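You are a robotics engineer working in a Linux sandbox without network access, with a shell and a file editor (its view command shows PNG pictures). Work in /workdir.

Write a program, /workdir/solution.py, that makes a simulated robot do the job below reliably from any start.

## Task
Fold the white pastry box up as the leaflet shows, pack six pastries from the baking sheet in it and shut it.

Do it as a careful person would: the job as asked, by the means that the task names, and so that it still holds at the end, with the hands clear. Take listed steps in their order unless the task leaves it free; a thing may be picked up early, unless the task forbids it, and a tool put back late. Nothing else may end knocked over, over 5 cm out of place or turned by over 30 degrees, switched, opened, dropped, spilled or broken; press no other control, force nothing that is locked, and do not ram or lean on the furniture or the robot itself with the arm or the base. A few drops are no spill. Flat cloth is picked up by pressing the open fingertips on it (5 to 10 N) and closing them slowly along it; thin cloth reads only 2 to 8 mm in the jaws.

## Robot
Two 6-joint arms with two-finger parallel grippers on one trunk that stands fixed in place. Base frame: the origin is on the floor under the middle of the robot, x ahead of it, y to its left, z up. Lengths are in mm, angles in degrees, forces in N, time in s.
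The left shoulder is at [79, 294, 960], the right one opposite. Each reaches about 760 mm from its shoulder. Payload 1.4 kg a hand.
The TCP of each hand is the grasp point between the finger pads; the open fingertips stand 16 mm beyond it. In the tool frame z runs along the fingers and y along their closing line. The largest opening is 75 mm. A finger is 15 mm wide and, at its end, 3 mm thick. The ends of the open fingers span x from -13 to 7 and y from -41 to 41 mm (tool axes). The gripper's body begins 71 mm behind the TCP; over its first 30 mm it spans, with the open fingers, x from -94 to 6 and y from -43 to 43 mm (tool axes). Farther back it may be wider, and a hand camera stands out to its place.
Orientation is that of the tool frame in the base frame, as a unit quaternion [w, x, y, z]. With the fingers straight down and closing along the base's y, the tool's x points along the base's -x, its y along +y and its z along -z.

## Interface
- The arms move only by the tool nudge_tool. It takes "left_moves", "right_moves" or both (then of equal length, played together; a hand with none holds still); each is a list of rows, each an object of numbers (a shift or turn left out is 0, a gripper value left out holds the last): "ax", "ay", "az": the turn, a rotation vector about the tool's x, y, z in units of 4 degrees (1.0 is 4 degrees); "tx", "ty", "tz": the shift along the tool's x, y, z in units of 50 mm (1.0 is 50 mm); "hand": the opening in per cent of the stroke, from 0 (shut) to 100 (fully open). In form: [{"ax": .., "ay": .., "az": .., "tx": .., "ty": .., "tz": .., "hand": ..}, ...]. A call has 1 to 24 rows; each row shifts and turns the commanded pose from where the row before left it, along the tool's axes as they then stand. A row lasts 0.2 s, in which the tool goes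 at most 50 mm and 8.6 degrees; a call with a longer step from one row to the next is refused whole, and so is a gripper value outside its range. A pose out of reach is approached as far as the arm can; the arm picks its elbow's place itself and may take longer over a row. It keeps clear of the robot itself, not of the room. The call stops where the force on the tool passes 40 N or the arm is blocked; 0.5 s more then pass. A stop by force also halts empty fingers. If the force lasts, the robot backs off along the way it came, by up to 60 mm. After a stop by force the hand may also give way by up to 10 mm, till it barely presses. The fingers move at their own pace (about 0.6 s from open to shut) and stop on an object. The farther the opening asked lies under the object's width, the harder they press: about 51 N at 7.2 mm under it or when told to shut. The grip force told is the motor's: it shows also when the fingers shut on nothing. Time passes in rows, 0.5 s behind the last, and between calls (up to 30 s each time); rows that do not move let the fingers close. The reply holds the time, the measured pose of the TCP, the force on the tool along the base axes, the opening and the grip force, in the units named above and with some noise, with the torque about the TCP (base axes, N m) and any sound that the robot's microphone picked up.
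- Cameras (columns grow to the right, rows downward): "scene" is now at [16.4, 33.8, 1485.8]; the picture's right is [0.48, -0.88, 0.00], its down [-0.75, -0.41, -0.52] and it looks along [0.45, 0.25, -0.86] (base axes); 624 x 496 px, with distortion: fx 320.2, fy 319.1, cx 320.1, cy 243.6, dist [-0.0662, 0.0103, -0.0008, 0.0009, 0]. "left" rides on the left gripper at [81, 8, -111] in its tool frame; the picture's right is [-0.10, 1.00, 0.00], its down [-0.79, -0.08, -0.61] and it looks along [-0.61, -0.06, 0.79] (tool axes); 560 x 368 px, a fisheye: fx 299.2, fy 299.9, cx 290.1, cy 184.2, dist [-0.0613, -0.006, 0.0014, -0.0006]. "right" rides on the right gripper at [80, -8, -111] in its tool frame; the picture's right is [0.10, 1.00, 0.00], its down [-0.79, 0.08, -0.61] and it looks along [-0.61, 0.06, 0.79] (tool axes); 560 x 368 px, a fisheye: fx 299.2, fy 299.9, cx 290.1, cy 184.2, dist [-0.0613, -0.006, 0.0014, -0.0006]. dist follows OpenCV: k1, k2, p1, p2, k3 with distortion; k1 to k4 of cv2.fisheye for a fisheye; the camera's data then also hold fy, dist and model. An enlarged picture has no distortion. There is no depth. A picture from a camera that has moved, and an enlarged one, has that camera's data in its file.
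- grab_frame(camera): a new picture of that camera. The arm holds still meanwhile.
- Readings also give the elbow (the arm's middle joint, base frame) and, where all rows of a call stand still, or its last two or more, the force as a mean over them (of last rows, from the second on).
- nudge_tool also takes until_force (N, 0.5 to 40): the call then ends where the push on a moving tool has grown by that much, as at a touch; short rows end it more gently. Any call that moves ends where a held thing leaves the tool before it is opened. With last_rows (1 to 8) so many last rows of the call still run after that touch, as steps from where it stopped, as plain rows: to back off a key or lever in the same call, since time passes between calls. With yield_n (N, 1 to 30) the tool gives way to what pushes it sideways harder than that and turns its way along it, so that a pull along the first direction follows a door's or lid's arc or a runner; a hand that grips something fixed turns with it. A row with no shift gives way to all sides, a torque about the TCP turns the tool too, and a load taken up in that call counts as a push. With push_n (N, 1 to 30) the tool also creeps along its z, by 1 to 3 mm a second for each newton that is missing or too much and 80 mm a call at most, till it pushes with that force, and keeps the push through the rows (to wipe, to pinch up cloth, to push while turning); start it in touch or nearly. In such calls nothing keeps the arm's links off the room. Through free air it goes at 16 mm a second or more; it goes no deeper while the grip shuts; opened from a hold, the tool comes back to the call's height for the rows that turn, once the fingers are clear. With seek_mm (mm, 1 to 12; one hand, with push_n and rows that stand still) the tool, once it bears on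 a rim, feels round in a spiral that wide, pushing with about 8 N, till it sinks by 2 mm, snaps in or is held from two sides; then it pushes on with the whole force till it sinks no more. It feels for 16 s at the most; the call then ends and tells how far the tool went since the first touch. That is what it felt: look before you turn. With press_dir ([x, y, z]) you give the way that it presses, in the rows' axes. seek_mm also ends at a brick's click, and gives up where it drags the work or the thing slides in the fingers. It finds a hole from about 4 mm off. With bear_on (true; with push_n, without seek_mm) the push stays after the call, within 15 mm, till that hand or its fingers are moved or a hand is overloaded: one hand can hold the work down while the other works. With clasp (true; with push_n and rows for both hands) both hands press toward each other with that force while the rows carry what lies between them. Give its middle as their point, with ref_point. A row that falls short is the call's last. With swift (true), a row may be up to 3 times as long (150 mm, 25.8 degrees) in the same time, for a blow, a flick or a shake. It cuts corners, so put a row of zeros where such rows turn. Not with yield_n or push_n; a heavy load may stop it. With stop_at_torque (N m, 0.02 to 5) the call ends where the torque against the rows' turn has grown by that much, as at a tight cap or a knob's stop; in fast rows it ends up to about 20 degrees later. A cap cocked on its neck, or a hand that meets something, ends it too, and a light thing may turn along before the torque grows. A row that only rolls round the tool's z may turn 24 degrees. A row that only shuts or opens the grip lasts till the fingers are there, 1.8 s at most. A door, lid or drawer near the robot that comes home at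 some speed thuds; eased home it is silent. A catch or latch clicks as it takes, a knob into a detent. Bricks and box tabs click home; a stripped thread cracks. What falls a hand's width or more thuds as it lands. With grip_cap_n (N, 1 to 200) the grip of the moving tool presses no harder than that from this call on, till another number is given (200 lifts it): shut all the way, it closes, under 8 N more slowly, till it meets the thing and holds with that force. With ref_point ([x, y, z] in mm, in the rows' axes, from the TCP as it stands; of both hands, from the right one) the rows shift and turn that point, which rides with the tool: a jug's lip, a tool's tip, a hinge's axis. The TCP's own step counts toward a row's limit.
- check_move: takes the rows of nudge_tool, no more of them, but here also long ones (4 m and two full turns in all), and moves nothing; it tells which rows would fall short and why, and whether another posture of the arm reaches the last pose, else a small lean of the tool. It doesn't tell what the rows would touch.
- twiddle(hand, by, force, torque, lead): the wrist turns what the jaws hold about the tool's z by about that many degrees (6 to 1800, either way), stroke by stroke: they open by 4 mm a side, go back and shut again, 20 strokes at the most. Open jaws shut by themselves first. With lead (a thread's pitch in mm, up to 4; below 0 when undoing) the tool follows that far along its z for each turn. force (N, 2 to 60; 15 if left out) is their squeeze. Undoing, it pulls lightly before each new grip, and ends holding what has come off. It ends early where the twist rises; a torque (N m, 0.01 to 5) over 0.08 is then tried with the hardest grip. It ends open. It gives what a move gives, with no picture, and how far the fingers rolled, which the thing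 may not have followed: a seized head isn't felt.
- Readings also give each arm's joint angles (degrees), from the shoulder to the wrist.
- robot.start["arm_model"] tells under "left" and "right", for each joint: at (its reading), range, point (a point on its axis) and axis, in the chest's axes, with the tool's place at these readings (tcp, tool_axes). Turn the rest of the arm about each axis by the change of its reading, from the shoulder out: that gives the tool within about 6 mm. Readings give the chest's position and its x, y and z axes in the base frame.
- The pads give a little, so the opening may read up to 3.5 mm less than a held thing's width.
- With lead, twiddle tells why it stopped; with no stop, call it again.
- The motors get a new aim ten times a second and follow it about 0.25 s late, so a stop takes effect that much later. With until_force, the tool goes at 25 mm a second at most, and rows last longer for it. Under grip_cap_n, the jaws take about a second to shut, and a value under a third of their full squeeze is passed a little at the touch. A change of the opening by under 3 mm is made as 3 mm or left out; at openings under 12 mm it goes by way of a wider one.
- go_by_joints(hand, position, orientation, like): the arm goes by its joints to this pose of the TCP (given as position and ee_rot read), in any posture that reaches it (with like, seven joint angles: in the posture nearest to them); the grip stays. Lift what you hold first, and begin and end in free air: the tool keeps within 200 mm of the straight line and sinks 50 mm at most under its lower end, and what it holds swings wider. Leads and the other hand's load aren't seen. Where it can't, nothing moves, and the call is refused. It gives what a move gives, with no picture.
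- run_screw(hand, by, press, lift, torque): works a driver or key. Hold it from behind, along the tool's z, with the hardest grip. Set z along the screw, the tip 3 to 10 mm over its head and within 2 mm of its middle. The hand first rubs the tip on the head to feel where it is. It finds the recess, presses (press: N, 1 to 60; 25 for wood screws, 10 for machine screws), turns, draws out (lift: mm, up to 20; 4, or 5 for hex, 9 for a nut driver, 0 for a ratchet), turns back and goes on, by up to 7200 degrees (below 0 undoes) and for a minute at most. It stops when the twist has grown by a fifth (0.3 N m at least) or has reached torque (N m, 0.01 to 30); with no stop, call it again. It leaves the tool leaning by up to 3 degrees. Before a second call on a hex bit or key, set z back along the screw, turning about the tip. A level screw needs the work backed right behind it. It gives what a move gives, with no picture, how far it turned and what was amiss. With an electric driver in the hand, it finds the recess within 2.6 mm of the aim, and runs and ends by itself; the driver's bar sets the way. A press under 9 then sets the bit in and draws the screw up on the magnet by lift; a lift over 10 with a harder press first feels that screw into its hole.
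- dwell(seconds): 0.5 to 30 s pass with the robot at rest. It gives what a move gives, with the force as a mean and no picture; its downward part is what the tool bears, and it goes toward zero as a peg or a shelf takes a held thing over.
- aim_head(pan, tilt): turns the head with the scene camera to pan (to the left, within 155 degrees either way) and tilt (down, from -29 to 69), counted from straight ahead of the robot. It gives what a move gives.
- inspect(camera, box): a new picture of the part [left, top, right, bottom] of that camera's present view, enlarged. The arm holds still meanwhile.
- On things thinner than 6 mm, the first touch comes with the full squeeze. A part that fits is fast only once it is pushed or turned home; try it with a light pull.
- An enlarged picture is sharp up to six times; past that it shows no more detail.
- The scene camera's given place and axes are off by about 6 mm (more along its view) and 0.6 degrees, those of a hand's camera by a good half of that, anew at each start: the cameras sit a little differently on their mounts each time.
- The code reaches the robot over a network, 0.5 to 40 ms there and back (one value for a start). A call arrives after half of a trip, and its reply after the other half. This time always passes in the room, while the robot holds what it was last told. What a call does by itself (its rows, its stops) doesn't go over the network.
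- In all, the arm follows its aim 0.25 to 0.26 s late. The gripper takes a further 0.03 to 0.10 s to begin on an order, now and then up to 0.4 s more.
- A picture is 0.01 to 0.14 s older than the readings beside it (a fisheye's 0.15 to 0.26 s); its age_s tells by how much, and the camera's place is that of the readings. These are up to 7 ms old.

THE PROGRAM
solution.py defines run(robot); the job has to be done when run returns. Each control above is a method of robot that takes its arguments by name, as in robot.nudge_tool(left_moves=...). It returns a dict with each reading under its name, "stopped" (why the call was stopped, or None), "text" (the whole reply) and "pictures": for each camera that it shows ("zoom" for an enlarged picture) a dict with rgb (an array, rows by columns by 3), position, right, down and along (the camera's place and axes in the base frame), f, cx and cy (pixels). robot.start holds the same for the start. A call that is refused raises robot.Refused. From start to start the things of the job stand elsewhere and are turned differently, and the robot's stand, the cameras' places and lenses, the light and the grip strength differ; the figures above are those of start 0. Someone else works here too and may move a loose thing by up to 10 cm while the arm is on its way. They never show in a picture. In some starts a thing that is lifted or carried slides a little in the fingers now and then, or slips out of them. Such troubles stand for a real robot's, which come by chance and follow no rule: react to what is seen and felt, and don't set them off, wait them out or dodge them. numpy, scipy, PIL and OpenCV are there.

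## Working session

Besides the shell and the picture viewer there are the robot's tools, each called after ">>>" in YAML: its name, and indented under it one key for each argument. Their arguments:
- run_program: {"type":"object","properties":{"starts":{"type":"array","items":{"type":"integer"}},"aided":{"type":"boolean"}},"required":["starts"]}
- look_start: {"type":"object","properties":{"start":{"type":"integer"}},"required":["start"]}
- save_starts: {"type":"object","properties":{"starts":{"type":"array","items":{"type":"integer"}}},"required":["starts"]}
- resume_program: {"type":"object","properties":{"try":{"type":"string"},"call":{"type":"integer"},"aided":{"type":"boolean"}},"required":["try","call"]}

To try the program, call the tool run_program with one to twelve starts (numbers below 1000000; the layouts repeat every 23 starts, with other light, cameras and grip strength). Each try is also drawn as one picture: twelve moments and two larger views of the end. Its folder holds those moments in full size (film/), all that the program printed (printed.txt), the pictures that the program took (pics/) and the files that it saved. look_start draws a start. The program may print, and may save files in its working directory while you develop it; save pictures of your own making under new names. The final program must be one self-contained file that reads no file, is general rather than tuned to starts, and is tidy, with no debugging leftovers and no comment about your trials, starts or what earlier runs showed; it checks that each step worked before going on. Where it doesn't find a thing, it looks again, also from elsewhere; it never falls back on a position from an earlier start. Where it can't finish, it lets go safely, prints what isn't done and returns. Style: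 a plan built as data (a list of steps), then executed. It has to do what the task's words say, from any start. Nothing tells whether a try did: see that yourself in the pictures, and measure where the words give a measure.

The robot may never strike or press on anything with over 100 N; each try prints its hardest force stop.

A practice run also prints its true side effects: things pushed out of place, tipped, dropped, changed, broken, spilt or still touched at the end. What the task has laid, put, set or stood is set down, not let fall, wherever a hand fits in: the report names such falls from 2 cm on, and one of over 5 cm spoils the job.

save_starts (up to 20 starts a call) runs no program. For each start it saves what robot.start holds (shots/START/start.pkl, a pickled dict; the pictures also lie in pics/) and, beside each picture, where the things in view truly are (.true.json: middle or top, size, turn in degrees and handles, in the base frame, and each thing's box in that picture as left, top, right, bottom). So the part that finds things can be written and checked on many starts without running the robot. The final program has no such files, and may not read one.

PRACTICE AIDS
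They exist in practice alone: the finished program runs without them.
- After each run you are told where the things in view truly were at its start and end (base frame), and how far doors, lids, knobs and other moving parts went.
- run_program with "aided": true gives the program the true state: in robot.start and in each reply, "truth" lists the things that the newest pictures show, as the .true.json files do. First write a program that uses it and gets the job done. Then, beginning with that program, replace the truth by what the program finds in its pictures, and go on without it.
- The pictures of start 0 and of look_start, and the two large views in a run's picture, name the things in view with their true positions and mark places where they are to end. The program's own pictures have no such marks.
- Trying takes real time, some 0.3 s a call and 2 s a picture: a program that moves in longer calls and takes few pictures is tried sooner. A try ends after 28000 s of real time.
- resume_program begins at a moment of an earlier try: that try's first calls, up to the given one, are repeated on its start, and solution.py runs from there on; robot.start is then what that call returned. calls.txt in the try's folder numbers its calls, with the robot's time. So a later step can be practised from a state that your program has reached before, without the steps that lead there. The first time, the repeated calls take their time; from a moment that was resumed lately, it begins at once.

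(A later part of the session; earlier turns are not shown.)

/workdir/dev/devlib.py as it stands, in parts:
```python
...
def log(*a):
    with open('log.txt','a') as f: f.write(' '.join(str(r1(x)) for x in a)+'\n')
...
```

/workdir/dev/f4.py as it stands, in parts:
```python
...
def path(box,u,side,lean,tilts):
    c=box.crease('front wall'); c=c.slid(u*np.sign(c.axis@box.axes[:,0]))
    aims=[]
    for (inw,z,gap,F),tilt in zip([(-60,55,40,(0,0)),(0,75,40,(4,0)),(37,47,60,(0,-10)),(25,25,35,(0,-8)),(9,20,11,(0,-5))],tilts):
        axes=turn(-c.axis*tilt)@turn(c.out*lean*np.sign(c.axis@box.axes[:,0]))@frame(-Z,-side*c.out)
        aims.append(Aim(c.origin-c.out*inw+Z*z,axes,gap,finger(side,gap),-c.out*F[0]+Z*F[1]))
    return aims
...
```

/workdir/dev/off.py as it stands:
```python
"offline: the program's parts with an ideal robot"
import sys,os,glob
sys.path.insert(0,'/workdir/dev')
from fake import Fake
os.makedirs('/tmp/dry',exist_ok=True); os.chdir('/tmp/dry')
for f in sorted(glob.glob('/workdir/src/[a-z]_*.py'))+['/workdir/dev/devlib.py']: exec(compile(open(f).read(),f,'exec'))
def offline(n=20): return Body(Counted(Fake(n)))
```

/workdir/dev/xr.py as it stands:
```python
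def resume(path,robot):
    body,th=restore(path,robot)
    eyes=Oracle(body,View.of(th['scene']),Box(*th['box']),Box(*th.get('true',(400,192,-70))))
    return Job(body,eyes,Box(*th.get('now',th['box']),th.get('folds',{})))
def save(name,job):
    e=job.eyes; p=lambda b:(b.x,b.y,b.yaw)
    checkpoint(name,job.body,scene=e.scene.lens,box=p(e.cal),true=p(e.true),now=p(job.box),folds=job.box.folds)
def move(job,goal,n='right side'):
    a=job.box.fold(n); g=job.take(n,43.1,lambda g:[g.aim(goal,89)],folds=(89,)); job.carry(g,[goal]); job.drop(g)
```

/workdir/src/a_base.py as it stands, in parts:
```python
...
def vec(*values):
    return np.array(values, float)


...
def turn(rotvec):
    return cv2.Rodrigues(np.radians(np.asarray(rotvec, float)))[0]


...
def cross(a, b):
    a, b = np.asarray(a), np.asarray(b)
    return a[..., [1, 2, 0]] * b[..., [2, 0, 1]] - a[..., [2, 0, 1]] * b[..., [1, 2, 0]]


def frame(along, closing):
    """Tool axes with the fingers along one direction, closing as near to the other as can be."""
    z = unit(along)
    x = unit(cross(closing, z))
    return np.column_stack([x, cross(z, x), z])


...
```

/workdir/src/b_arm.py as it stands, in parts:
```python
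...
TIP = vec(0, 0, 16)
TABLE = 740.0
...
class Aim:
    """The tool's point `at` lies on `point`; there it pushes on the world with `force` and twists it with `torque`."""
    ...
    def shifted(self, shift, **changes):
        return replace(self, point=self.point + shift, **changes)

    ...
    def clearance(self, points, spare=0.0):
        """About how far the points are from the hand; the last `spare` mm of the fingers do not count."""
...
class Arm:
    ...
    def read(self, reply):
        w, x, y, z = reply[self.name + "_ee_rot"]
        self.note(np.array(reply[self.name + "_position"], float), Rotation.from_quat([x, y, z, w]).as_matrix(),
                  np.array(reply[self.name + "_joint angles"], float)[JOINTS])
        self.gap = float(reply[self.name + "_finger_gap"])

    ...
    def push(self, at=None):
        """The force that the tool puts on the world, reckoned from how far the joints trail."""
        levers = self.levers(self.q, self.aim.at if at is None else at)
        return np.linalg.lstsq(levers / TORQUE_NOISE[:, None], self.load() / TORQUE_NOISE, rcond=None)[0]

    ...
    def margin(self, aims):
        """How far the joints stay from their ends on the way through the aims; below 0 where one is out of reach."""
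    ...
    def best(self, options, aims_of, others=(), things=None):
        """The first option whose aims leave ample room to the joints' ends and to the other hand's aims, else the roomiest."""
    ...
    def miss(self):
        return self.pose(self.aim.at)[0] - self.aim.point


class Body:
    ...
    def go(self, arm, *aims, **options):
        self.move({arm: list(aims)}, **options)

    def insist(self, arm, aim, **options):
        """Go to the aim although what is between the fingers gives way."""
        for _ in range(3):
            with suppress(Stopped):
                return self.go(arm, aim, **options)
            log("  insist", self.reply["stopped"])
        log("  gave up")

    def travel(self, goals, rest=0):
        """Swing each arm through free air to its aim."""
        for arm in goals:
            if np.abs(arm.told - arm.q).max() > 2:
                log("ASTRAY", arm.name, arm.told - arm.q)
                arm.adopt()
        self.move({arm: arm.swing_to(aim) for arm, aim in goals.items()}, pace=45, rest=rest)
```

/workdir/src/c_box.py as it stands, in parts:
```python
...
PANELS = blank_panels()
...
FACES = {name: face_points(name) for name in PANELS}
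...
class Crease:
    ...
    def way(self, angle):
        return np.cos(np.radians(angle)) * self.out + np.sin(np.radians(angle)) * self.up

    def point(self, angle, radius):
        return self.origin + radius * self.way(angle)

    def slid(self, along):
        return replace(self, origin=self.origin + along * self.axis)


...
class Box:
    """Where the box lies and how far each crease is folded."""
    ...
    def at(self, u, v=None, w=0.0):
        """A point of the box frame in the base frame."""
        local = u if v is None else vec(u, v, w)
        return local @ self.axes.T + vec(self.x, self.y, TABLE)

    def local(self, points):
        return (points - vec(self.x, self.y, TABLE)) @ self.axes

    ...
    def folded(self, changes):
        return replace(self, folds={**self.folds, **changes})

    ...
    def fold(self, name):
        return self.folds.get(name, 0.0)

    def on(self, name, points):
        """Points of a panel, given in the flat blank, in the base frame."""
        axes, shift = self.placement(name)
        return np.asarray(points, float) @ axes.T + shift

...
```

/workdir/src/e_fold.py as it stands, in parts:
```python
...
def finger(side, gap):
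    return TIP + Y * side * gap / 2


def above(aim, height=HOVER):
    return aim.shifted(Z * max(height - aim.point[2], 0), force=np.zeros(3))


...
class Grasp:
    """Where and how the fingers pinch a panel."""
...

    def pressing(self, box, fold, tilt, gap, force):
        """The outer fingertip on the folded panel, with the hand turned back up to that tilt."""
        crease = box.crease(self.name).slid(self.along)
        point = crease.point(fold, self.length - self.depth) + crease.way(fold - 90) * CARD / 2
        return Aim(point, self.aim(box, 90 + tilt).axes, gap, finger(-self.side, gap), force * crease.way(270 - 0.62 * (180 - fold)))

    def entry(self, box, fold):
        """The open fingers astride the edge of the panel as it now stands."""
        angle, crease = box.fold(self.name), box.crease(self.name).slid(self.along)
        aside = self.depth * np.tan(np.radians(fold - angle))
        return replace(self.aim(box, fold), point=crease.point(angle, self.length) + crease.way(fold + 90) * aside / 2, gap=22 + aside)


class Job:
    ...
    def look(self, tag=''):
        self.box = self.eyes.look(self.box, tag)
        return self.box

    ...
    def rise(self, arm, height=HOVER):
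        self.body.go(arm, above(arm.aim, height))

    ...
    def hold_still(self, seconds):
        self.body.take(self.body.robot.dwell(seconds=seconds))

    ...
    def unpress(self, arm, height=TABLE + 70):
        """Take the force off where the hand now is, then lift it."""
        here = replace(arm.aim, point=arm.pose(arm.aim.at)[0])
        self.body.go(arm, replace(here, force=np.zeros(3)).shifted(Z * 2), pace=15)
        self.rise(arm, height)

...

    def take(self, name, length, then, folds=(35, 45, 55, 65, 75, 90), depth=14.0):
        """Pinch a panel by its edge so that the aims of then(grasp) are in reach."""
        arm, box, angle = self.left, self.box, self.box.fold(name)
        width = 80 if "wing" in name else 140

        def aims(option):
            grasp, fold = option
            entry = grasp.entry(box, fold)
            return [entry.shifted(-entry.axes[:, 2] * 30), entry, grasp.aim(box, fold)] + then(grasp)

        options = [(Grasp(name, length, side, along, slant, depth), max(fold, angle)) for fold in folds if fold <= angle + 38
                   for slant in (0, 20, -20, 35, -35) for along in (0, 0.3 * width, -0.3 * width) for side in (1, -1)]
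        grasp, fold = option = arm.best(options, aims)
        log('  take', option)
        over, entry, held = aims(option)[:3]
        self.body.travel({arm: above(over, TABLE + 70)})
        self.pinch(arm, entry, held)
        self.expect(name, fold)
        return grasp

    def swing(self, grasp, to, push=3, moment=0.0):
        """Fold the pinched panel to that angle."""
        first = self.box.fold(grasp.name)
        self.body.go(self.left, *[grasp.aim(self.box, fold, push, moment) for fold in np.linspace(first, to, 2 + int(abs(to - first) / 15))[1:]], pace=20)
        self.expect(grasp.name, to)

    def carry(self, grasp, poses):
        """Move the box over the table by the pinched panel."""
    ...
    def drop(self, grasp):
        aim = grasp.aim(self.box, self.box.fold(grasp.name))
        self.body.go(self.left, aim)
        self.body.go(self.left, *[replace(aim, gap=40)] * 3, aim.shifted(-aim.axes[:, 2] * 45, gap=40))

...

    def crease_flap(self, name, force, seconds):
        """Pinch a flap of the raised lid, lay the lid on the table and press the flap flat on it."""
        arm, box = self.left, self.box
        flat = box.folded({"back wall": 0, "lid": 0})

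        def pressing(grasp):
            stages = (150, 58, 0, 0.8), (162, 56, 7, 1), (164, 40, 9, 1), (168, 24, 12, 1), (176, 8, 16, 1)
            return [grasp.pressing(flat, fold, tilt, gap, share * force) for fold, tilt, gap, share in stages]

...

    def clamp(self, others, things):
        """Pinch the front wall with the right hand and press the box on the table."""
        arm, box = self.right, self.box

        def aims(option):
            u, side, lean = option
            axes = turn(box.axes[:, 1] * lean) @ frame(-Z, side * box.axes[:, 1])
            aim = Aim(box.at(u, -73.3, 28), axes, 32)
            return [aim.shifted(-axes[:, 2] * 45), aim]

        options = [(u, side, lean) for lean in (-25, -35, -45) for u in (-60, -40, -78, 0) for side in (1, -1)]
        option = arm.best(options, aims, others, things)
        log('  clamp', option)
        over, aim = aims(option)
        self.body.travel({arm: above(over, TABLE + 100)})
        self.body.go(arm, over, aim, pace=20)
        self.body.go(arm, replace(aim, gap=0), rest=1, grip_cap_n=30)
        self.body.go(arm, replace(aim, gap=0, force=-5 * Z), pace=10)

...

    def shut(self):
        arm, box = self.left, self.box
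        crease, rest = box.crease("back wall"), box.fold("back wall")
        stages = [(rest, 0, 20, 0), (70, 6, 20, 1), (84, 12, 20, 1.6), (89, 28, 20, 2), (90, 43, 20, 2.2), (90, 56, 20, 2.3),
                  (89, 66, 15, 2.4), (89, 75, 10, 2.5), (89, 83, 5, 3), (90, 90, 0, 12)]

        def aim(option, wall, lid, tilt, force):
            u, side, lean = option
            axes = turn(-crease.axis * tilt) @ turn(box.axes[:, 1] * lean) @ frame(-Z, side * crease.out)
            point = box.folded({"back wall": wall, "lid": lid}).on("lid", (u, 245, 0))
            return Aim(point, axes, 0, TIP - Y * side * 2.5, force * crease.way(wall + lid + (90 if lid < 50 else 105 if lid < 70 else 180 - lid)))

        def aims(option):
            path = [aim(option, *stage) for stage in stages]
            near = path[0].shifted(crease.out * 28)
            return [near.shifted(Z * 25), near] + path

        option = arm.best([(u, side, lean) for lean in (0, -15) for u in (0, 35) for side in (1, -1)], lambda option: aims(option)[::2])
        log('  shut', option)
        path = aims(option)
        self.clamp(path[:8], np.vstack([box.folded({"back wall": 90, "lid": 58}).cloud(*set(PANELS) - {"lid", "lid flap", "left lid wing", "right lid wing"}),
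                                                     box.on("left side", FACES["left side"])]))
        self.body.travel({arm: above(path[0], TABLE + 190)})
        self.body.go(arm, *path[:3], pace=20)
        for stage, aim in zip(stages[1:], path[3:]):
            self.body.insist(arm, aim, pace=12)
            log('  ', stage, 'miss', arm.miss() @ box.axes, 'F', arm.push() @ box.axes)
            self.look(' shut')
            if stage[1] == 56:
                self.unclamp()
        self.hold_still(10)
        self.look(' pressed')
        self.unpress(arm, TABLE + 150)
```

View /tmp/m.png

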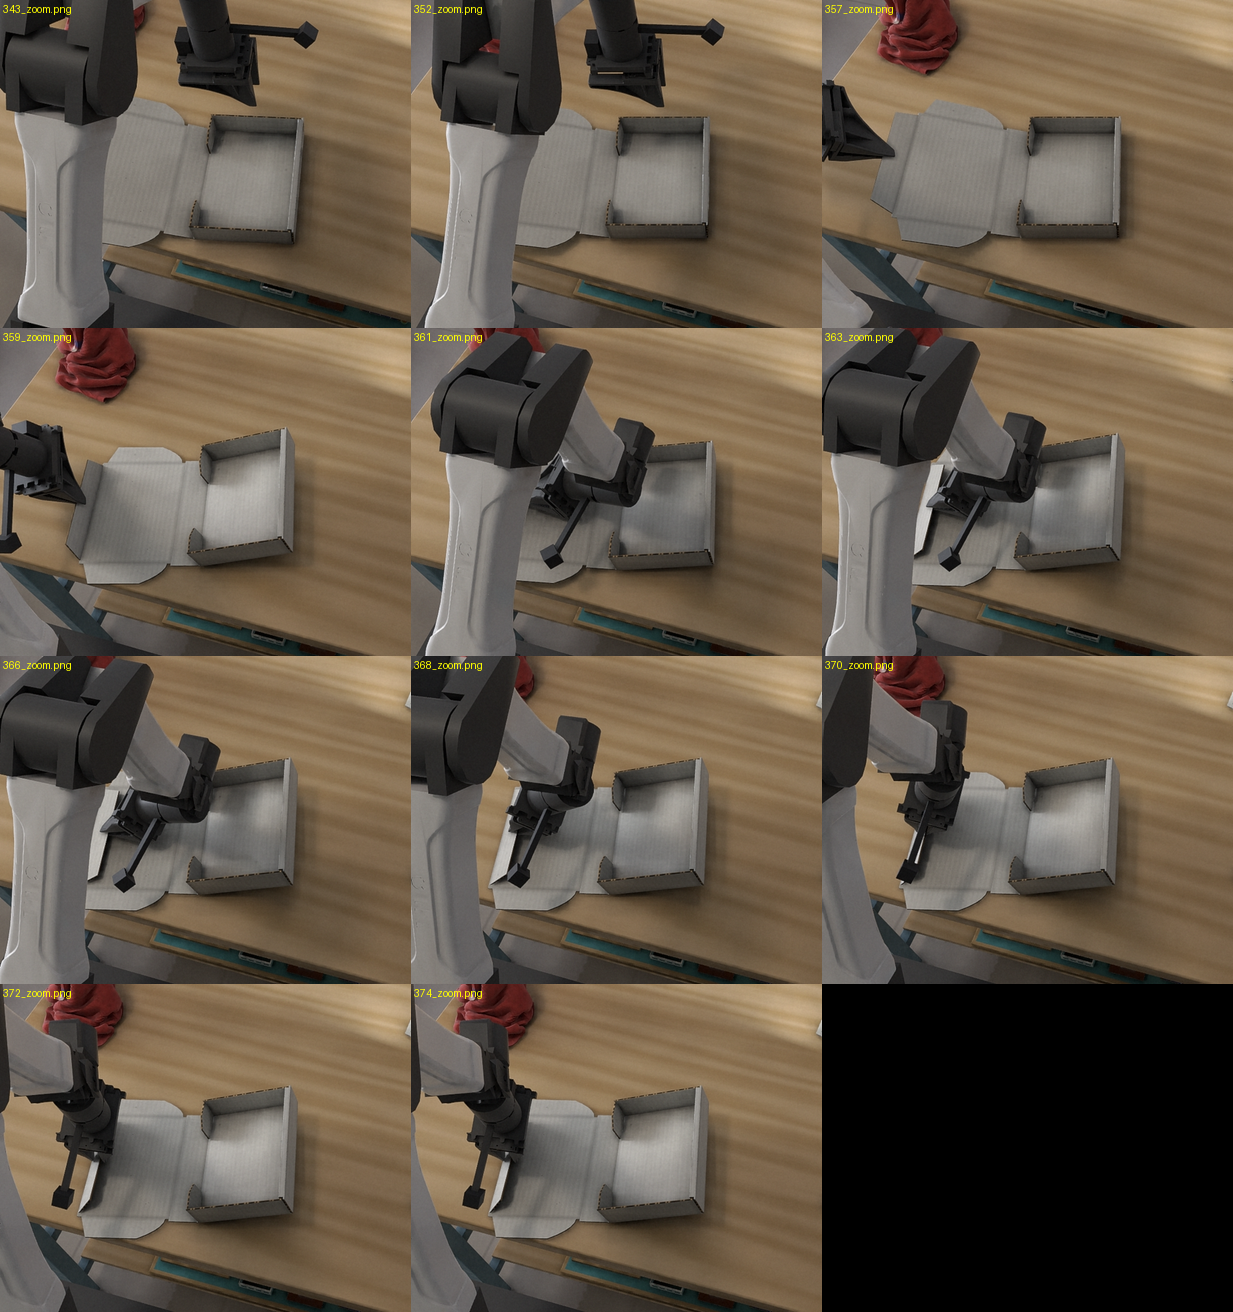

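```bash
cd /workdir; python3 - <<'E'
s=open('src/e_fold.py').read()
a=s.index('    def pressing(self, box, fold, tilt, gap, force):'); b=s.index('    def entry(self, box, fold):')
s=s[:a]+s[b:]
a=s.index('    def crease_flap('); b=s.index('    def clamp(')
s=s[:a]+'''    def crease_flap(self, name, moment, seconds):
        """Pinch a flap of the raised lid, lay the lid on the table and bend the flap well over."""
        arm, box = self.left, self.box
        flat = box.folded({"back wall": 0, "lid": 0})
        grasp = self.take(name, 35.1, lambda grasp: [grasp.aim(flat, fold, 8, moment) for fold in (60, 105, 150)], (25, 36), 12)
        start, raised = self.box.fold(name), box.fold("back wall")
        self.body.go(arm, *[grasp.aim(flat.folded({"back wall": raised * (1 - share)}), start + (70 - start) * share, 6 * share, moment * share)
                            for share in (0.33, 0.67, 1)], pace=20, grip_cap_n=200)
        self.box = flat.folded({name: 70})
        self.swing(grasp, 150, 8, moment)
        log('   ', arm.miss() @ box.axes, arm.push() @ box.axes)
        self.look(' swung')
        self.hold_still(seconds)
        self.box = flat.folded({name: 150})
        self.swing(grasp, 88, 2)
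        self.box = box.folded({name: 84})
        self.drop(grasp)
        self.rise(arm, TABLE + 130)

    def iron(self, name, length, moment, seconds):
        """Press a standing flap flat with the sloping edge of the shut fingers."""
        arm, box = self.left, self.box
        flat = box.folded({"back wall": 0, "lid": 0})
        rest = box.fold(name)

        def aim(option, shape, fold, slope=0, share=0.0):
            along, lean = option
            crease, level = shape.crease(name).slid(along), flat.crease(name)
            axes = turn(level.axis * 28) @ turn(level.out * lean) @ frame(-Z, cross(-Z, level.out))
            return Aim(crease.point(fold, length), axes, 0, vec(-14, 0, 4), share * 1000 * moment / length * level.way(270 - slope))

        def aims(option):
            touch = aim(option, box, rest)
            return [touch.shifted(Z * 35), touch, aim(option, flat, rest, 10, 0.3)] + [
                aim(option, flat, *stage) for stage in ((rest + 12, 21, 1.4), (118, 21, 1.25), (145, 18, 1.15), (165, 10, 1.4), (176, 3, 2))]

        option = arm.best([(along, lean) for lean in (0, 12, -12) for along in (0, 25, -25)], aims)
        log('  iron', option)
        over, *path = aims(option)
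        self.body.travel({arm: above(over, TABLE + 130)})
        self.body.go(arm, over, path[0], pace=15)
        for step in path[1:]:
            self.body.insist(arm, step, pace=12)
            log('   ', arm.miss() @ box.axes, arm.push() @ box.axes)
            self.look(' iron')
        self.hold_still(seconds)
        self.body.go(arm, *[aim(option, flat, *stage) for stage in ((165, 10, 0.9), (140, 15, 0.55), (115, 10, 0.25), (100, 0, 0))],
                     aim(option, box, 100), over, pace=14)
        self.box = box.folded({name: 100})

'''+s[b:]
open('src/e_fold.py','w').write(s)
E
cat > dev/x5.py <<'E'
def carry_by(job,name,goal,via=()):
    g=job.take(name,43.1,lambda g:[g.aim(p,89) for p in (*via,goal)],folds=(89,)); job.carry(g,[*via,goal]); job.drop(g); job.rise(job.left)
def both(job,n,m):
    job.crease_flap(n,m,3); job.look(n); job.iron(n,35.1,m,4); job.look(n)
def run(robot):
    job=resume('/workdir/runs/043_start20/ck_back.pkl',robot); L=job.left; R=job.right
    carry_by(job,'right side',Box(460,245,15)); job.look(' moved')
    both(job,'lid flap',.36); save('flap',job)
    carry_by(job,'right side',Box(380,350,-90),[Box(400,300,-45)]); job.look('moved')
    both(job,'right lid wing',.25)
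    carry_by(job,'left side',Box(380,250,-90)); job.look('moved')
    both(job,'left lid wing',.25); save('wings',job)
E
dev/mk xr.py x5.py; python3 dev/fake.py 20 2>&1 | tail -4; grep -E '!!|take |  iron ' /tmp/dry/log.txt
```

```text
built
dry ok 83 calls 487 rows 139 s; cpu 1.8
  take (Grasp(name='right side', length=43.1, side=1, along=0, slant=0, depth=14.0), 90.0)
  take (Grasp(name='lid flap', length=35.1, side=-1, along=0, slant=20, depth=12), 25)
  iron (0, 0)
  take (Grasp(name='right side', length=43.1, side=1, along=0, slant=0, depth=14.0), 90.0)
  take (Grasp(name='right lid wing', length=35.1, side=1, along=0, slant=-20, depth=12), 36)
  iron (0, 0)
  take (Grasp(name='left side', length=43.1, side=-1, along=0, slant=0, depth=14.0), 89.7)
  take (Grasp(name='left lid wing', length=35.1, side=-1, along=0, slant=20, depth=12), 36)
  iron (0, 0)
```

>>> resume_program:
  try: "043_start20"
  call: 294
  aided: true

```text
start 20: the program ran to its end; ended at 729 s after 134 calls; force stops 0; side effects: none; picture: runs/046_start20/film.png
truly, at the start (base frame, mm): white pastry box middle [400.0, 192.0, 741.0], turned -70.0 degrees; pastry middle [473.0, -276.0, 753.0], turned -50.0 degrees; white pastry box inside top [402.0, 192.0, 743.0], turned -70.0 degrees; pastry middle [435.0, -173.0, 753.0], turned -81.0 degrees; pastry middle [539.0, -135.0, 753.0], turned -74.0 degrees; pastry middle [468.0, -102.0, 753.0], turned 19.0 degrees; pastry middle [402.0, -243.0, 753.0], turned 92.0 degrees; pastry middle [506.0, -205.0, 753.0], turned 41.0 degrees; white pastry box inner wall middle [261.0, 142.0, 741.0], turned to -0.0 degrees (shut 90.0, open 0.0); white pastry box wall top middle [284.0, 150.0, 741.0], turned to -0.0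 degrees (shut 90.0, open 0.0); white pastry box front wall middle [307.0, 159.0, 741.0], turned to -0.0 degrees (shut 90.0, open 0.0); white pastry box right front ear middle [347.0, 42.0, 741.0], turned to 0.0 degrees (shut 90.0, open 0.0); white pastry box right side middle [441.0, 76.0, 741.0], turned to 0.0 degrees (shut 90.0, open 0.0); white pastry box left front ear middle [264.0, 274.0, 741.0], turned to -0.0 degrees (shut 90.0, open 0.0); white pastry box left side middle [359.0, 308.0, 741.0], turned to 0.0 degrees (shut 90.0, open 0.0); white pastry box back wall middle [493.0, 225.0, 741.0], turned to -0.0 degrees (shut 90.0, open 0.0)
truly, at the end (base frame, mm): white pastry box middle [370.0, 244.0, 741.0], turned -95.0 degrees; pastry middle [473.0, -276.0, 753.0], turned -50.0 degrees; white pastry box inside top [372.0, 244.0, 743.0], turned -95.0 degrees; pastry middle [435.0, -173.0, 753.0], turned -81.0 degrees; pastry middle [539.0, -135.0, 753.0], turned -74.0 degrees; pastry middle [468.0, -102.0, 753.0], turned 19.0 degrees; pastry middle [402.0, -243.0, 753.0], turned 92.0 degrees; pastry middle [506.0, -205.0, 753.0], turned 41.0 degrees; white pastry box left lid wing middle [564.0, 322.0, 788.0], turned to 95.5 degrees (shut 90.0, open 0.0); white pastry box left back ear middle [451.0, 314.0, 763.0], turned to 88.1 degrees (shut 90.0, open 0.0); white pastry box lid middle [557.0, 227.0, 772.0], turned to -0.3 degrees (shut 90.0, open 0.0); white pastry box lid flap middle [638.0, 220.0, 803.0], turned to 28.0 degrees (shut 90.0, open 0.0); white pastry box back wall middle [468.0, 235.0, 747.0], turned to 15.7 degrees (shut 90.0, open 0.0); white pastry box left side middle [380.0, 345.0, 763.0], turned to 89.7 degrees (shut 90.0, open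 0.0); white pastry box right lid wing middle [547.0, 132.0, 788.0], turned to 95.0 degrees (shut 90.0, open 0.0); white pastry box right back ear middle [437.0, 161.0, 763.0], turned to 88.2 degrees (shut 90.0, open 0.0)
truly, parts that move: white pastry box inner wall turns from 90 (shut) to 0 (open) degrees: -0 at the start, -0 to 98.7 on the way, 98.7 at the end; white pastry box wall top turns from 90 (shut) to 0 (open) degrees: -0 at the start, -0 to 80.2 on the way, 80.2 at the end; white pastry box front wall turns from 90 (shut) to 0 (open) degrees: -0 at the start, -0 to 89.4 on the way, 89.4 at the end; white pastry box right front ear turns from 90 (shut) to 0 (open) degrees: 0 at the start, 0 to 89.6 on the way, 89.6 at the end; white pastry box right side turns from 90 (shut) to 0 (open) degrees: 0 at the start, 0 to 90 on the way, 90 at the end; white pastry box left front ear turns from 90 (shut) to 0 (open) degrees: -0 at the start, -0 to 89.5 on the way, 89.5 at the end; white pastry box left side turns from 90 (shut) to 0 (open) degrees: 0 at the start, 0 to 89.7 on the way, 89.7 at the end; white pastry box back wall turns from 90 (shut) to 0 (open) degrees: -0 at the start, -0 to 17.9 on the way, 15.7 at the end
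```

```bash
cd /workdir; dev/lg 'rs|ls|rfe|rbe|lfe|lbe|fw|wt|iw' | grep -v -E 'pinch|take '
```

```text
02:55
[303 557s]  moved: [459.8 245.2  14.3] tilt 0 bw=17
    [-2.3  3.5 -0.1] [-2.3 -1.7 -6. ]
[310 572s]  swung: [456.4 246.8  14.5] tilt 17 bw=17 lf=151
[318 582s] lid flap: [457.  241.3  13.7] tilt 0 bw=18 lf=83
  iron (0, 0)
    [-5.2  0.3  0.6] [ 0.1 -0.5 -3.3]
[322 589s]  iron: [458.3 236.4  14.6] tilt 16 bw=17 lf=63
    [-10.3 -21.2 -27. ] [-1.2 -3.5 -7.2]
[324 590s]  iron: [456.8 180.4  13.1] tilt 14 bw=16 l=-3 lf=8
    [-11.1 -10.7 -23.4] [-1.  -5.4 -4.6]
[326 592s]  iron: [457.7 177.4  13.1] tilt 14 bw=16 l=-2 lf=7
    [-10.    0.6 -13.1] [-1.  -6.2 -6.4]
[328 592s]  iron: [457.9 175.8  13. ] tilt 14 bw=16 l=-2 lf=6
    [-9.6  5.6 -1.6] [  0.1  -4.1 -12.3]
[330 594s]  iron: [458.  175.3  13.2] tilt 14 bw=16 l=-2 lf=6
    [-9.2  6.8  5.3] [  0.1  -1.6 -21.7]
[332 595s]  iron: [458.  175.3  13.2] tilt 14 bw=16 l=-2 lf=5
[337 603s] lid flap: [458.7 170.2  12.8] tilt 0 bw=16 l=-2 lf=28
CHECKPOINT flap call 337
[349 624s] moved: [381.9 347.5 -90.6] tilt 0 bw=16 l=-2 lf?=28
    [-4.  -4.3  1.3] [ 1.8  0.5 -8.3]
[356 638s]  swung: [382.5 337.2 -88.6] tilt 16 bw=16 lf=28 rlw=153
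[364 649s] right lid wing: [384.5 339.6 -90.3] tilt 0 bw=16 lf=28 rlw=85
  iron (0, 0)
    [-1.  -7.7 -0.1] [ 0.1  0.6 -2. ]
[368 656s]  iron: [386.5 339.6 -89.7] tilt 16 bw=16 lf=28 rlw=83
    [-24.1  -7.8  -7. ] [ 0.6  0.4 -9.5]
[370 658s]  iron: [386.5 339.6 -89.7] tilt 16 bw=16 lf=28 rlw=140
    [-20.   -9.5 -23.9] [-0.5  0.3 -4.1]
[372 659s]  iron: [384.2 346.6 -85.4] tilt 16 bw=16 lf=28 rlw=155
    [ -9.5  -9.  -13.1] [-1.1  0.4 -5.3]
[374 660s]  iron: [384.8 347.5 -85.3] tilt 16 bw=16 lf=28 rlw=157
    [-4.3 -8.9 -1.6] [-0.5  0.8 -9.5]
[376 661s]  iron: [384.8 347.5 -85.3] tilt 16 bw=16 lf=28 rlw=158
    [-3.2 -8.8  5.8] [  0.6   0.6 -15.6]
[378 662s]  iron: [384.8 347.5 -85.3] tilt 16 bw=16 lf=28 rlw=159
[383 670s] right lid wing: [382.6 347.7 -85.6] tilt 0 bw=16 lf=28 rlw=95
[394 683s] moved: [380.1 249.5 -89.9] tilt 0 bw=16 lf?=28 rlw?=95
    [ 1.3  0.9 -1.9] [-0.3 -1.9 -7. ]
[401 698s]  swung: [387.6 240.7 -89.1] tilt 15 bw=15 llw=150 lf=28 rlw=95
[409 708s] left lid wing: [378.6 247.1 -90.5] tilt 0 bw=16 llw=83 l=-2 lf=28 rlw=95
  iron (0, 0)
    [ 0.5 -3.8  2.2] [ 0.1 -0.3 -2.2]
[413 716s]  iron: [382.3 247.2 -91.6] tilt 16 bw=16 llw=78 lf=28 rlw=95
    [ 6.7 -3.2  4.5] [  1.9   0.1 -11.1]
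[415 717s]  iron: [382.3 247.2 -91.6] tilt 16 bw=16 llw=99 lf=28 rlw=95
    [ 20.2 -10.3 -23.8] [ 0.8 -0.7 -4.5]
[417 718s]  iron: [378.2 238.1 -96.7] tilt 16 bw=16 llw=156 lf=28 rlw=95
    [  7.8  -9.8 -13.2] [ 1.5 -0.4 -4.7]
[419 719s]  iron: [378.2 238.1 -96.7] tilt 16 bw=16 llw=158 lf=28 rlw=95
    [ 2.6 -9.7 -2. ] [ 0.9 -0.1 -8.9]
[421 720s]  iron: [378.2 238.1 -96.7] tilt 16 bw=16 llw=159 lf=28 rlw=95
    [ 1.3 -9.   6.2] [ -0.6   1.1 -15.2]
[423 721s]  iron: [378.2 238.1 -96.7] tilt 16 bw=16 llw=160 lf=28 rlw=95
[428 728s] left lid wing: [376.1 237.9 -96.3] tilt 0 bw=16 llw=96 lf=28 rlw=95
CHECKPOINT wings call 428
```

```bash
cd /workdir; cat > dev/f10.py <<'E'
exec(open('/workdir/dev/off.py').read()); b=offline()
L,R=b.arms
F={'left side':90,'right side':90,'front wall':90,'wall top':80,'inner wall':99,'left back ear':89,'right back ear':89,'left front ear':89,'right front ear':89}
Aim.room0=Aim.room
Aim.room=lambda s:(s.room0()[0]+7,s.room0()[1])
for name,pose,ex in [('lid flap',(460,245,15),{}),('lid flap',(500,200,20),{}),('right lid wing',(380,350,-90),{'lid flap':93}),('left lid wing',(380,250,-90),{'lid flap':93,'right lid wing':93})]:
  box=Box(*pose,{**F,'back wall':17,**ex}); flat=box.folded({'back wall':0}); c=box.crease('back wall')
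  cloud=(box.cloud(name,'lid')-c.origin)@turn(-c.axis*17).T+c.origin; cloud=cloud[cloud[:,2]>TABLE+12]
  for T in (150,156):
    def then(grasp): return [grasp.aim(flat, 60, 3), grasp.aim(flat, 105, 4),grasp.aim(flat,T,8,.33)]
    out=[]
    for side in (1,-1):
     for slant in (0,10,20,-10,-20):
      for along in (0,25,-25):
       for fold in (25,36):
        g=Grasp(name,35.1,side,along,slant,12); e=g.entry(box,fold); A=[e.shifted(-e.axes[:,2]*30),e,g.aim(box,fold)]
        m=L.margin(A+then(g))
        if m>3: a=then(g)[2]; out.append((side,fold,slant,along,round(m),round(a.clearance(cloud)),round(a.room0()[0]))); break
    print(name,pose,T,out)
E
python3 dev/f10.py
```

```text
lid flap (460, 245, 15) 150 [(-1, 36, 0, -25, 3, 8, 16), (-1, 36, 10, 0, 16, 8, 15), (-1, 36, 10, 25, 12, 8, 15), (-1, 25, 10, -25, 5, 10, 15), (-1, 25, 20, 0, 19, 10, 13), (-1, 25, 20, 25, 18, 8, 13), (-1, 25, 20, -25, 20, 8, 13)]
lid flap (460, 245, 15) 156 [(-1, 36, 0, -25, 3, -2, 4), (-1, 36, 10, 0, 16, -5, 3), (-1, 36, 10, 25, 12, -10, 3), (-1, 25, 10, -25, 5, 1, 3), (-1, 25, 20, 0, 19, 5, 1), (-1, 25, 20, 25, 18, -6, 1), (-1, 25, 20, -25, 20, 0, 1)]
lid flap (500, 200, 20) 150 [(-1, 25, 0, 0, 4, 8, 16), (-1, 36, 0, 25, 4, 8, 16), (-1, 25, 0, -25, 8, 8, 16), (-1, 25, 10, 0, 23, 8, 15), (-1, 25, 10, 25, 20, 8, 15), (-1, 25, 10, -25, 25, 10, 15), (-1, 25, 20, 0, 26, 10, 13), (-1, 25, 20, 25, 26, 8, 13), (-1, 25, 20, -25, 26, 8, 13)]
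lid flap (500, 200, 20) 156 [(-1, 25, 0, -25, 6, -2, 4), (-1, 25, 10, 0, 23, -5, 3), (-1, 25, 10, 25, 20, -10, 3), (-1, 25, 10, -25, 25, 1, 3), (-1, 25, 20, 0, 21, 5, 1), (-1, 25, 20, 25, 21, -6, 1), (-1, 25, 20, -25, 21, 0, 1)]
right lid wing (380, 350, -90) 150 [(1, 36, -10, 25, 12, 13, 15), (1, 36, -20, 0, 23, 5, 13), (1, 36, -20, 25, 23, 19, 13), (1, 36, -20, -25, 24, -6, 13)]
right lid wing (380, 350, -90) 156 [(1, 36, -20, 0, 21, 5, 1), (1, 36, -20, 25, 21, 19, 1), (1, 36, -20, -25, 21, -14, 1)]
left lid wing (380, 250, -90) 150 [(-1, 36, 10, -25, 12, 13, 15), (-1, 36, 20, 0, 23, 5, 13), (-1, 36, 20, 25, 24, -6, 13), (-1, 36, 20, -25, 23, 19, 13)]
left lid wing (380, 250, -90) 156 [(-1, 36, 20, 0, 21, 1, 1), (-1, 36, 20, 25, 21, -14, 1), (-1, 36, 20, -25, 21, 1, 1)]
```

```bash
cd /workdir; python3 - <<'E'
s=open('src/e_fold.py').read()
s=s.replace("def take(self, name, length, then, folds=(35, 45, 55, 65, 75, 90), depth=14.0):","def take(self, name, length, then, folds=(35, 45, 55, 65, 75, 90), depth=14.0, things=None):")
s=s.replace("for along in (0, 0.3 * width, -0.3 * width) for side","for along in (0, width, -width) for side").replace('width = 80 if "wing" in name else 140','width = 25 if "lid" in name else 42')
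s=s.replace("grasp, fold = option = arm.best(options, aims)","grasp, fold = option = arm.best(options, aims, things=things)")
s=s.replace('''for fold in (60, 105, 150)], (25, 36), 12)''','''for fold in (60, 105, 150)], (25, 36), 12,
                          flat.cloud(name, "lid"))''')
s=s.replace("self.swing(grasp, 150, 8, moment)","self.swing(grasp, 157, 8, moment)").replace("flat.folded({name: 150})","flat.folded({name: 157})").replace("self.swing(grasp, 88, 2)","self.swing(grasp, 95, 2)").replace("box.folded({name: 84})","box.folded({name: 93})")
a=s.index('    def clamp(')
s=s[:a]+'''    def shut(self):
        arm, holder, box = self.left, self.right, self.box
        crease, rest = box.crease("back wall"), box.fold("back wall")
        stages = [(rest, 0, 25, 0), (38, 2, 25, 1.4), (56, 5, 25, 1.7), (72, 9, 22, 1.9), (84, 14, 20, 2), (89, 30, 20, 2.2), (90, 46, 20, 2.4),
                  (89, 58, 15, 2.6), (88, 68, 10, 2.8), (87, 78, 5, 3), (88, 85, 0, 5), (90, 90, 0, 14)]

        def clamp(option):
            u, side, lean = option
            axes = turn(box.axes[:, 1] * lean) @ frame(-Z, side * box.axes[:, 1])
            aim = Aim(box.at(u, -73.3, 26), axes, 30)
            return [aim.shifted(-axes[:, 2] * 45), aim]

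        def aim(option, wall, lid, tilt, force):
            u, side, lean = option
            axes = turn(-crease.axis * tilt) @ turn(box.axes[:, 1] * lean) @ frame(-Z, side * crease.out)
            shape, total = box.folded({"back wall": wall, "lid": lid}), wall + lid
            way = crease.way(90 + max(total, 90 - tilt) + np.interp(total, [110, 136, 160, 180], [0, 22, 16, 0]))
            if total < 90 - tilt:
                return Aim(shape.on("lid", (u, 264, 0)), axes, 0, vec(0, -side * 4.5, -2), force * way)
            return Aim(shape.on("lid", (u, np.interp(total, [136, 156], [245, 228]), 0)), axes, 0, TIP - Y * side * 2.5, force * way)

        def aims(option):
            path = [aim(option, *stage) for stage in stages]
            near = path[0].shifted(crease.out * 22)
            return [near.shifted(Z * 60), near] + path

        half = box.folded({"back wall": 90, "lid": 46})
        over, held = clamp(holder.best([(u, 1, lean) for lean in (-35, -25, -45) for u in (-60, -40, -78)], clamp, things=half.cloud(
            "front wall", "wall top", "inner wall", "left front ear", "right front ear")))
        options = [(u, side, lean) for lean in (0, -12) for u in (35, 55, 15) for side in (1, -1)]
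        options = [option for option in options if arm.margin(aims(option)[9::2]) > 5]
        option = arm.best(options, lambda option: aims(option)[:9:2], [over, held])
        path = aims(option)
        log('  shut', option, box.local(held.point), held.axes[:, 2])
        self.body.travel({holder: above(over, TABLE + 100), arm: above(path[0], TABLE + 150)})
        self.body.go(holder, over, held, pace=20)
        self.body.go(holder, replace(held, gap=0), rest=1, grip_cap_n=40)
        self.body.go(holder, replace(held, gap=0, force=-4 * Z), pace=10)
        self.body.go(arm, *path[:3], pace=20)
        for stage, aim in zip(stages[1:], path[3:]):
            self.body.insist(arm, aim, pace=12)
            log('  ', stage, 'miss', arm.miss() @ box.axes, 'F', arm.push() @ box.axes)
            self.look(' shut')
            if stage[1] == 46:
                back = held.shifted(Z * 12 - held.axes[:, 2] * 20)
                self.body.go(holder, held, held, held, back, back.shifted(Z * 10 - box.axes[:, 1] * 50), back.shifted(Z * 50 - box.axes[:, 1] * 130))
                self.look(' free')
        self.hold_still(10)
        self.look(' pressed')
        self.unpress(arm, TABLE + 150)
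'''
open('src/e_fold.py','w').write(s)
E
cat > dev/x5.py <<'E'
def carry_by(job,name,goal,via=()):
    g=job.take(name,43.1,lambda g:[g.aim(p,89) for p in (*via,goal)],folds=(89,)); job.carry(g,[*via,goal]); job.drop(g); job.rise(job.left)
def both(job,n,m):
    job.crease_flap(n,m,10); job.look(n)
def run(robot):
    job=resume('/workdir/runs/043_start20/ck_back.pkl',robot); L=job.left; R=job.right
    carry_by(job,'right side',Box(460,245,15)); job.look(' moved')
    both(job,'lid flap',.36); save('flap',job)
    carry_by(job,'right side',Box(380,350,-90),[Box(400,300,-45)]); job.look('moved')
    both(job,'right lid wing',.25)
    carry_by(job,'left side',Box(380,250,-90)); job.look('moved')
    both(job,'left lid wing',.25); save('wings',job)
    carry_by(job,'left side',Box(410,235,8),[Box(400,280,-45)]); job.look('moved'); save('open',job)
    job.shut(); job.look('shut'); job.hold_still(10); job.look('shut')
E
dev/mk xr.py x5.py; python3 dev/fake.py 20 2>&1 | tail -4; grep -E '!!|take |  shut ' /tmp/dry/log.txt
```

```text
built
  File "<string>", line 1248, in run
  File "<string>", line 1134, in shut
  File "<string>", line 337, in best
Failed: the right hand cannot reach [335. 150. 803.]
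  take (Grasp(name='right side', length=43.1, side=1, along=0, slant=0, depth=14.0), 90.0)
  take (Grasp(name='lid flap', length=35.1, side=-1, along=0, slant=20, depth=12), 25)
  !! call 15: hands 662 table 0 plate 80
  take (Grasp(name='right side', length=43.1, side=1, along=0, slant=0, depth=14.0), 90.0)
  take (Grasp(name='right lid wing', length=35.1, side=1, along=0, slant=-20, depth=12), 36)
  !! call 33: hands 606 table -6 plate 104
  !! call 34: hands 709 table 5 plate 104
  take (Grasp(name='left side', length=43.1, side=-1, along=0, slant=0, depth=14.0), 89.7)
  take (Grasp(name='left lid wing', length=35.1, side=-1, along=-25, slant=20, depth=12), 36)
  !! call 47: hands 872 table 2 plate 104
  !! call 48: hands 884 table 2 plate 104
  !! call 51: hands 542 table 1 plate 104
  take (Grasp(name='left side', length=43.1, side=-1, along=0, slant=0, depth=14.0), 89.7)
```

```bash
cd /workdir; cat > dev/f11.py <<'E'
exec(open('/workdir/dev/off.py').read()); b=offline()
L,R=b.arms
F={'left side':90,'right side':90,'front wall':90,'wall top':80,'inner wall':99,'left back ear':89,'right back ear':89,'left front ear':89,'right front ear':89,'lid flap':93,'left lid wing':93,'right lid wing':93}
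for pose in [(410,235,8),(420,220,15)]:
  box=Box(*pose,F); out=[]
  for lean in (-25,-35,-45,-55):
    for u in (-80,-60,-40):
      for tilt in (0,8):
        axes = turn(box.axes[:,0]*tilt)@turn(box.axes[:, 1] * lean) @ frame(-Z, box.axes[:, 1])
        aim = Aim(box.at(u, -73.3, 26), axes, 30); aims=[aim.shifted(-axes[:, 2] * 45), aim]
        m=R.margin(aims)
        if m>3: out.append((lean,u,tilt,round(m),round(aim.clearance(box.on('left side',FACES['left side']))),[round(replace(aim,gap=10).clearance(box.folded({'back wall':90,'lid':l}).cloud(*set(PANELS)-{'lid','lid flap','left lid wing'}))) for l in (35,40,46,52)]))
  print(pose); [print('  ',o) for o in out]
E
python3 dev/f11.py
```

```text
(410, 235, 8)
   (-25, -60, 0, 37, 24, [-5, -13, -14, -14])
   (-25, -60, 8, 52, 24, [11, 2, -5, -5])
   (-25, -40, 0, 35, 40, [-5, -13, -17, -16])
   (-25, -40, 8, 50, 40, [11, 2, -8, -8])
   (-35, -40, 0, 51, 32, [-5, -13, -18, -18])
   (-35, -40, 8, 65, 32, [11, 2, -8, -10])
(420, 220, 15)
   (-25, -80, 0, 48, 6, [-5, -11, -12, -12])
   (-25, -80, 8, 59, 6, [11, 2, -1, -1])
   (-25, -60, 0, 45, 24, [-5, -13, -14, -14])
   (-25, -60, 8, 57, 24, [11, 2, -5, -5])
   (-25, -40, 0, 42, 40, [-5, -13, -17, -16])
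   (-25, -40, 8, 54, 40, [11, 2, -8, -8])
   (-35, -60, 0, 62, 17, [-5, -13, -14, -14])
   (-35, -60, 8, 70, 18, [11, 2, -5, -5])
   (-35, -40, 0, 61, 32, [-5, -13, -18, -18])
   (-35, -40, 8, 67, 32, [11, 2, -8, -10])
   (-45, -60, 0, 56, 10, [-5, -9, -9, -11])
   (-45, -60, 8, 61, 11, [11, 2, 0, -1])
   (-45, -40, 0, 57, 24, [-5, -13, -15, -17])
   (-45, -40, 8, 63, 25, [11, 2, -5, -8])
```

```bash
cd /workdir; python3 - <<'E'
s=open('src/e_fold.py').read()
a=s.index('    def shut(self):')
s=s[:a]+'''    def shut(self):
        """Raise the lid with one finger, nest its end between both fingertips and press it home."""
        arm, holder, box = self.left, self.right, self.box
        crease, rest = box.crease("back wall"), box.fold("back wall")
        raising = [(rest, 0, 25, 60, 0, 0), (38, 2, 25, 60, 115, 1.8), (56, 5, 25, 60, 120, 1.8), (72, 9, 25, 60, 100, 2), (84, 14, 25, 60, 85, 2.2),
                   (89, 26, 25, 60, 65, 2.3), (89, 26, 25, 18, 65, 2.3), (89, 28, 24, 18, 12, 4.2)]
        lowering = [(89, 44, 15, 18, 8, 3.2), (88, 58, 10, 18, 5, 2.8), (87, 70, 6, 18, 0, 2.6), (86, 79, 5, 18, 0, 2.6), (88, 85, 5, 18, 0, 5),
                    (90, 90, 5, 18, 0, 14)]

        def clamp(option):
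            u, side, lean = option
            axes = turn(box.axes[:, 1] * lean) @ frame(-Z, side * box.axes[:, 1])
            aim = Aim(box.at(u, -73.3, 26), axes, 26)
            return [aim.shifted(-axes[:, 2] * 45), aim]

        def aim(option, wall, lid, tilt, gap, slope, force):
            u, side, lean = option
            axes = turn(-crease.axis * tilt) @ turn(box.axes[:, 1] * lean) @ frame(-Z, side * crease.out)
            corner = box.folded({"back wall": wall, "lid": lid}).on("lid", (u, 264.4, 0))
            return Aim(corner - 15 * crease.way(max(wall + lid, 90 - tilt)), axes, gap, finger(side, gap), force * crease.way(270 - slope))

        def aims(option):
            path = [aim(option, *stage) for stage in raising + lowering]
            near = path[0].shifted(crease.out * 16)
            return [near.shifted(Z * 55), near] + path

        over, held = clamp(holder.best([(u, 1, lean) for lean in (-35, -25, -45) for u in (-60, -40, -78)], clamp,
                                       things=box.on("left side", FACES["left side"])))
        options = [(u, side, lean) for lean in (0, -12) for u in (20, 45, 0) for side in (1, -1)]
        options = [option for option in options if arm.margin(aims(option)[10::2]) > 5]
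        option = arm.best(options, lambda option: aims(option)[:10], [over, held])
        path = aims(option)
        log('  shut', option, box.local(held.point), held.axes[:, 2])
        self.body.travel({holder: above(over, TABLE + 100), arm: above(path[0], TABLE + 150)})
        self.body.go(holder, over, held, pace=20)
        self.body.go(holder, replace(held, gap=0), rest=1, grip_cap_n=40)
        self.body.go(holder, replace(held, gap=0, force=-4 * Z), pace=10)
        self.body.go(arm, *path[:3], pace=20, grip_cap_n=25)
        for stage, aim in zip(raising[1:] + lowering, path[3:]):
            self.body.insist(arm, aim, pace=12, rest=2 * (aim.gap != arm.aim.gap))
            log('  ', stage, 'miss', arm.miss() @ box.axes, 'F', arm.push() @ box.axes, arm.gap)
            self.look(' shut')
            if stage is raising[-1]:
                back = held.shifted(Z * 12 - held.axes[:, 2] * 20)
                self.body.go(holder, held, held, held, back, back.shifted(Z * 10 - box.axes[:, 1] * 50), back.shifted(Z * 50 - box.axes[:, 1] * 130))
                self.look(' free')
        self.hold_still(10)
        self.look(' pressed')
        self.unpress(arm, TABLE + 150)
'''
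open('src/e_fold.py','w').write(s)
E
dev/mk xr.py x5.py; python3 dev/fake.py 20 2>&1 | tail -4; grep -E '!!|take |  shut ' /tmp/dry/log.txt | tail -5
```

```text
built
dry ok 85 calls 471 rows 137 s; cpu 1.5
  !! call 47: hands 872 table 2 plate 104
  !! call 48: hands 884 table 2 plate 104
  !! call 51: hands 542 table 1 plate 104
  take (Grasp(name='left side', length=43.1, side=-1, along=0, slant=0, depth=14.0), 89.7)
  shut (45, 1, -12) [-40.  -73.3  26. ] [ 0.6  0.1 -0.8]
```

>>> resume_program:
  try: "043_start20"
  call: 294
  aided: true

```text
start 20: the program ran to its end; ended at 756 s after 132 calls; force stops 0; side effects: none; picture: runs/047_start20/film.png
truly, at the start (base frame, mm): white pastry box middle [400.0, 192.0, 741.0], turned -70.0 degrees; pastry middle [473.0, -276.0, 753.0], turned -50.0 degrees; white pastry box inside top [402.0, 192.0, 743.0], turned -70.0 degrees; pastry middle [435.0, -173.0, 753.0], turned -81.0 degrees; pastry middle [539.0, -135.0, 753.0], turned -74.0 degrees; pastry middle [468.0, -102.0, 753.0], turned 19.0 degrees; pastry middle [402.0, -243.0, 753.0], turned 92.0 degrees; pastry middle [506.0, -205.0, 753.0], turned 41.0 degrees; white pastry box inner wall middle [261.0, 142.0, 741.0], turned to -0.0 degrees (shut 90.0, open 0.0); white pastry box wall top middle [284.0, 150.0, 741.0], turned to -0.0 degrees (shut 90.0, open 0.0); white pastry box front wall middle [307.0, 159.0, 741.0], turned to -0.0 degrees (shut 90.0, open 0.0); white pastry box right front ear middle [347.0, 42.0, 741.0], turned to 0.0 degrees (shut 90.0, open 0.0); white pastry box right side middle [441.0, 76.0, 741.0], turned to 0.0 degrees (shut 90.0, open 0.0); white pastry box left front ear middle [264.0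, 274.0, 741.0], turned to -0.0 degrees (shut 90.0, open 0.0); white pastry box left side middle [359.0, 308.0, 741.0], turned to 0.0 degrees (shut 90.0, open 0.0); white pastry box back wall middle [493.0, 225.0, 741.0], turned to -0.0 degrees (shut 90.0, open 0.0)
truly, at the end (base frame, mm): white pastry box middle [399.0, 243.0, 741.0], turned 7.0 degrees; pastry middle [473.0, -276.0, 753.0], turned -50.0 degrees; white pastry box inside top [399.0, 245.0, 743.0], turned 7.0 degrees; pastry middle [435.0, -173.0, 753.0], turned -81.0 degrees; pastry middle [539.0, -135.0, 753.0], turned -74.0 degrees; pastry middle [468.0, -102.0, 753.0], turned 19.0 degrees; pastry middle [402.0, -243.0, 753.0], turned 92.0 degrees; pastry middle [506.0, -205.0, 753.0], turned 41.0 degrees; white pastry box lid flap middle [393.0, 295.0, 908.0], turned to 94.9 degrees (shut 90.0, open 0.0); white pastry box wall top middle [408.0, 170.0, 785.0], turned to 85.4 degrees (shut 90.0, open 0.0); white pastry box inner wall middle [407.0, 174.0, 764.0], turned to 93.6 degrees (shut 90.0, open 0.0); white pastry box right lid wing middle [486.0, 324.0, 843.0], turned to 94.0 degrees (shut 90.0, open 0.0); white pastry box front wall middle [408.0, 167.0, 763.0], turned to 89.3 degrees (shut 90.0, open 0.0); white pastry box lid middle [389.0, 329.0, 844.0], turned to 53.8 degrees (shut 90.0, open 0.0); white pastry box right side middle [500.0, 255.0, 763.0], turned to 90.0 degrees (shut 90.0, open 0.0); white pastry box left lid wing middle [295.0, 301.0, 843.0], turned to 92.0 degrees (shut 90.0, open 0.0)
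truly, parts that move: white pastry box inner wall turns from 90 (shut) to 0 (open) degrees: -0 at the start, -0 to 100 on the way, 93.6 at the end; white pastry box wall top turns from 90 (shut) to 0 (open) degrees: -0 at the start, -0 to 85.4 on the way, 85.4 at the end; white pastry box front wall turns from 90 (shut) to 0 (open) degrees: -0 at the start, -0 to 90.6 on the way, 89.3 at the end; white pastry box right front ear turns from 90 (shut) to 0 (open) degrees: 0 at the start, 0 to 89.6 on the way, 89.6 at the end; white pastry box right side turns from 90 (shut) to 0 (open) degrees: 0 at the start, 0 to 90 on the way, 90 at the end; white pastry box left front ear turns from 90 (shut) to 0 (open) degrees: -0 at the start, -0 to 89.5 on the way, 89.5 at the end; white pastry box left side turns from 90 (shut) to 0 (open) degrees: 0 at the start, 0 to 89.7 on the way, 89.7 at the end; white pastry box back wall turns from 90 (shut) to 0 (open) degrees: -0 at the start, -0 to 90.6 on the way, 90.6 at the end
```

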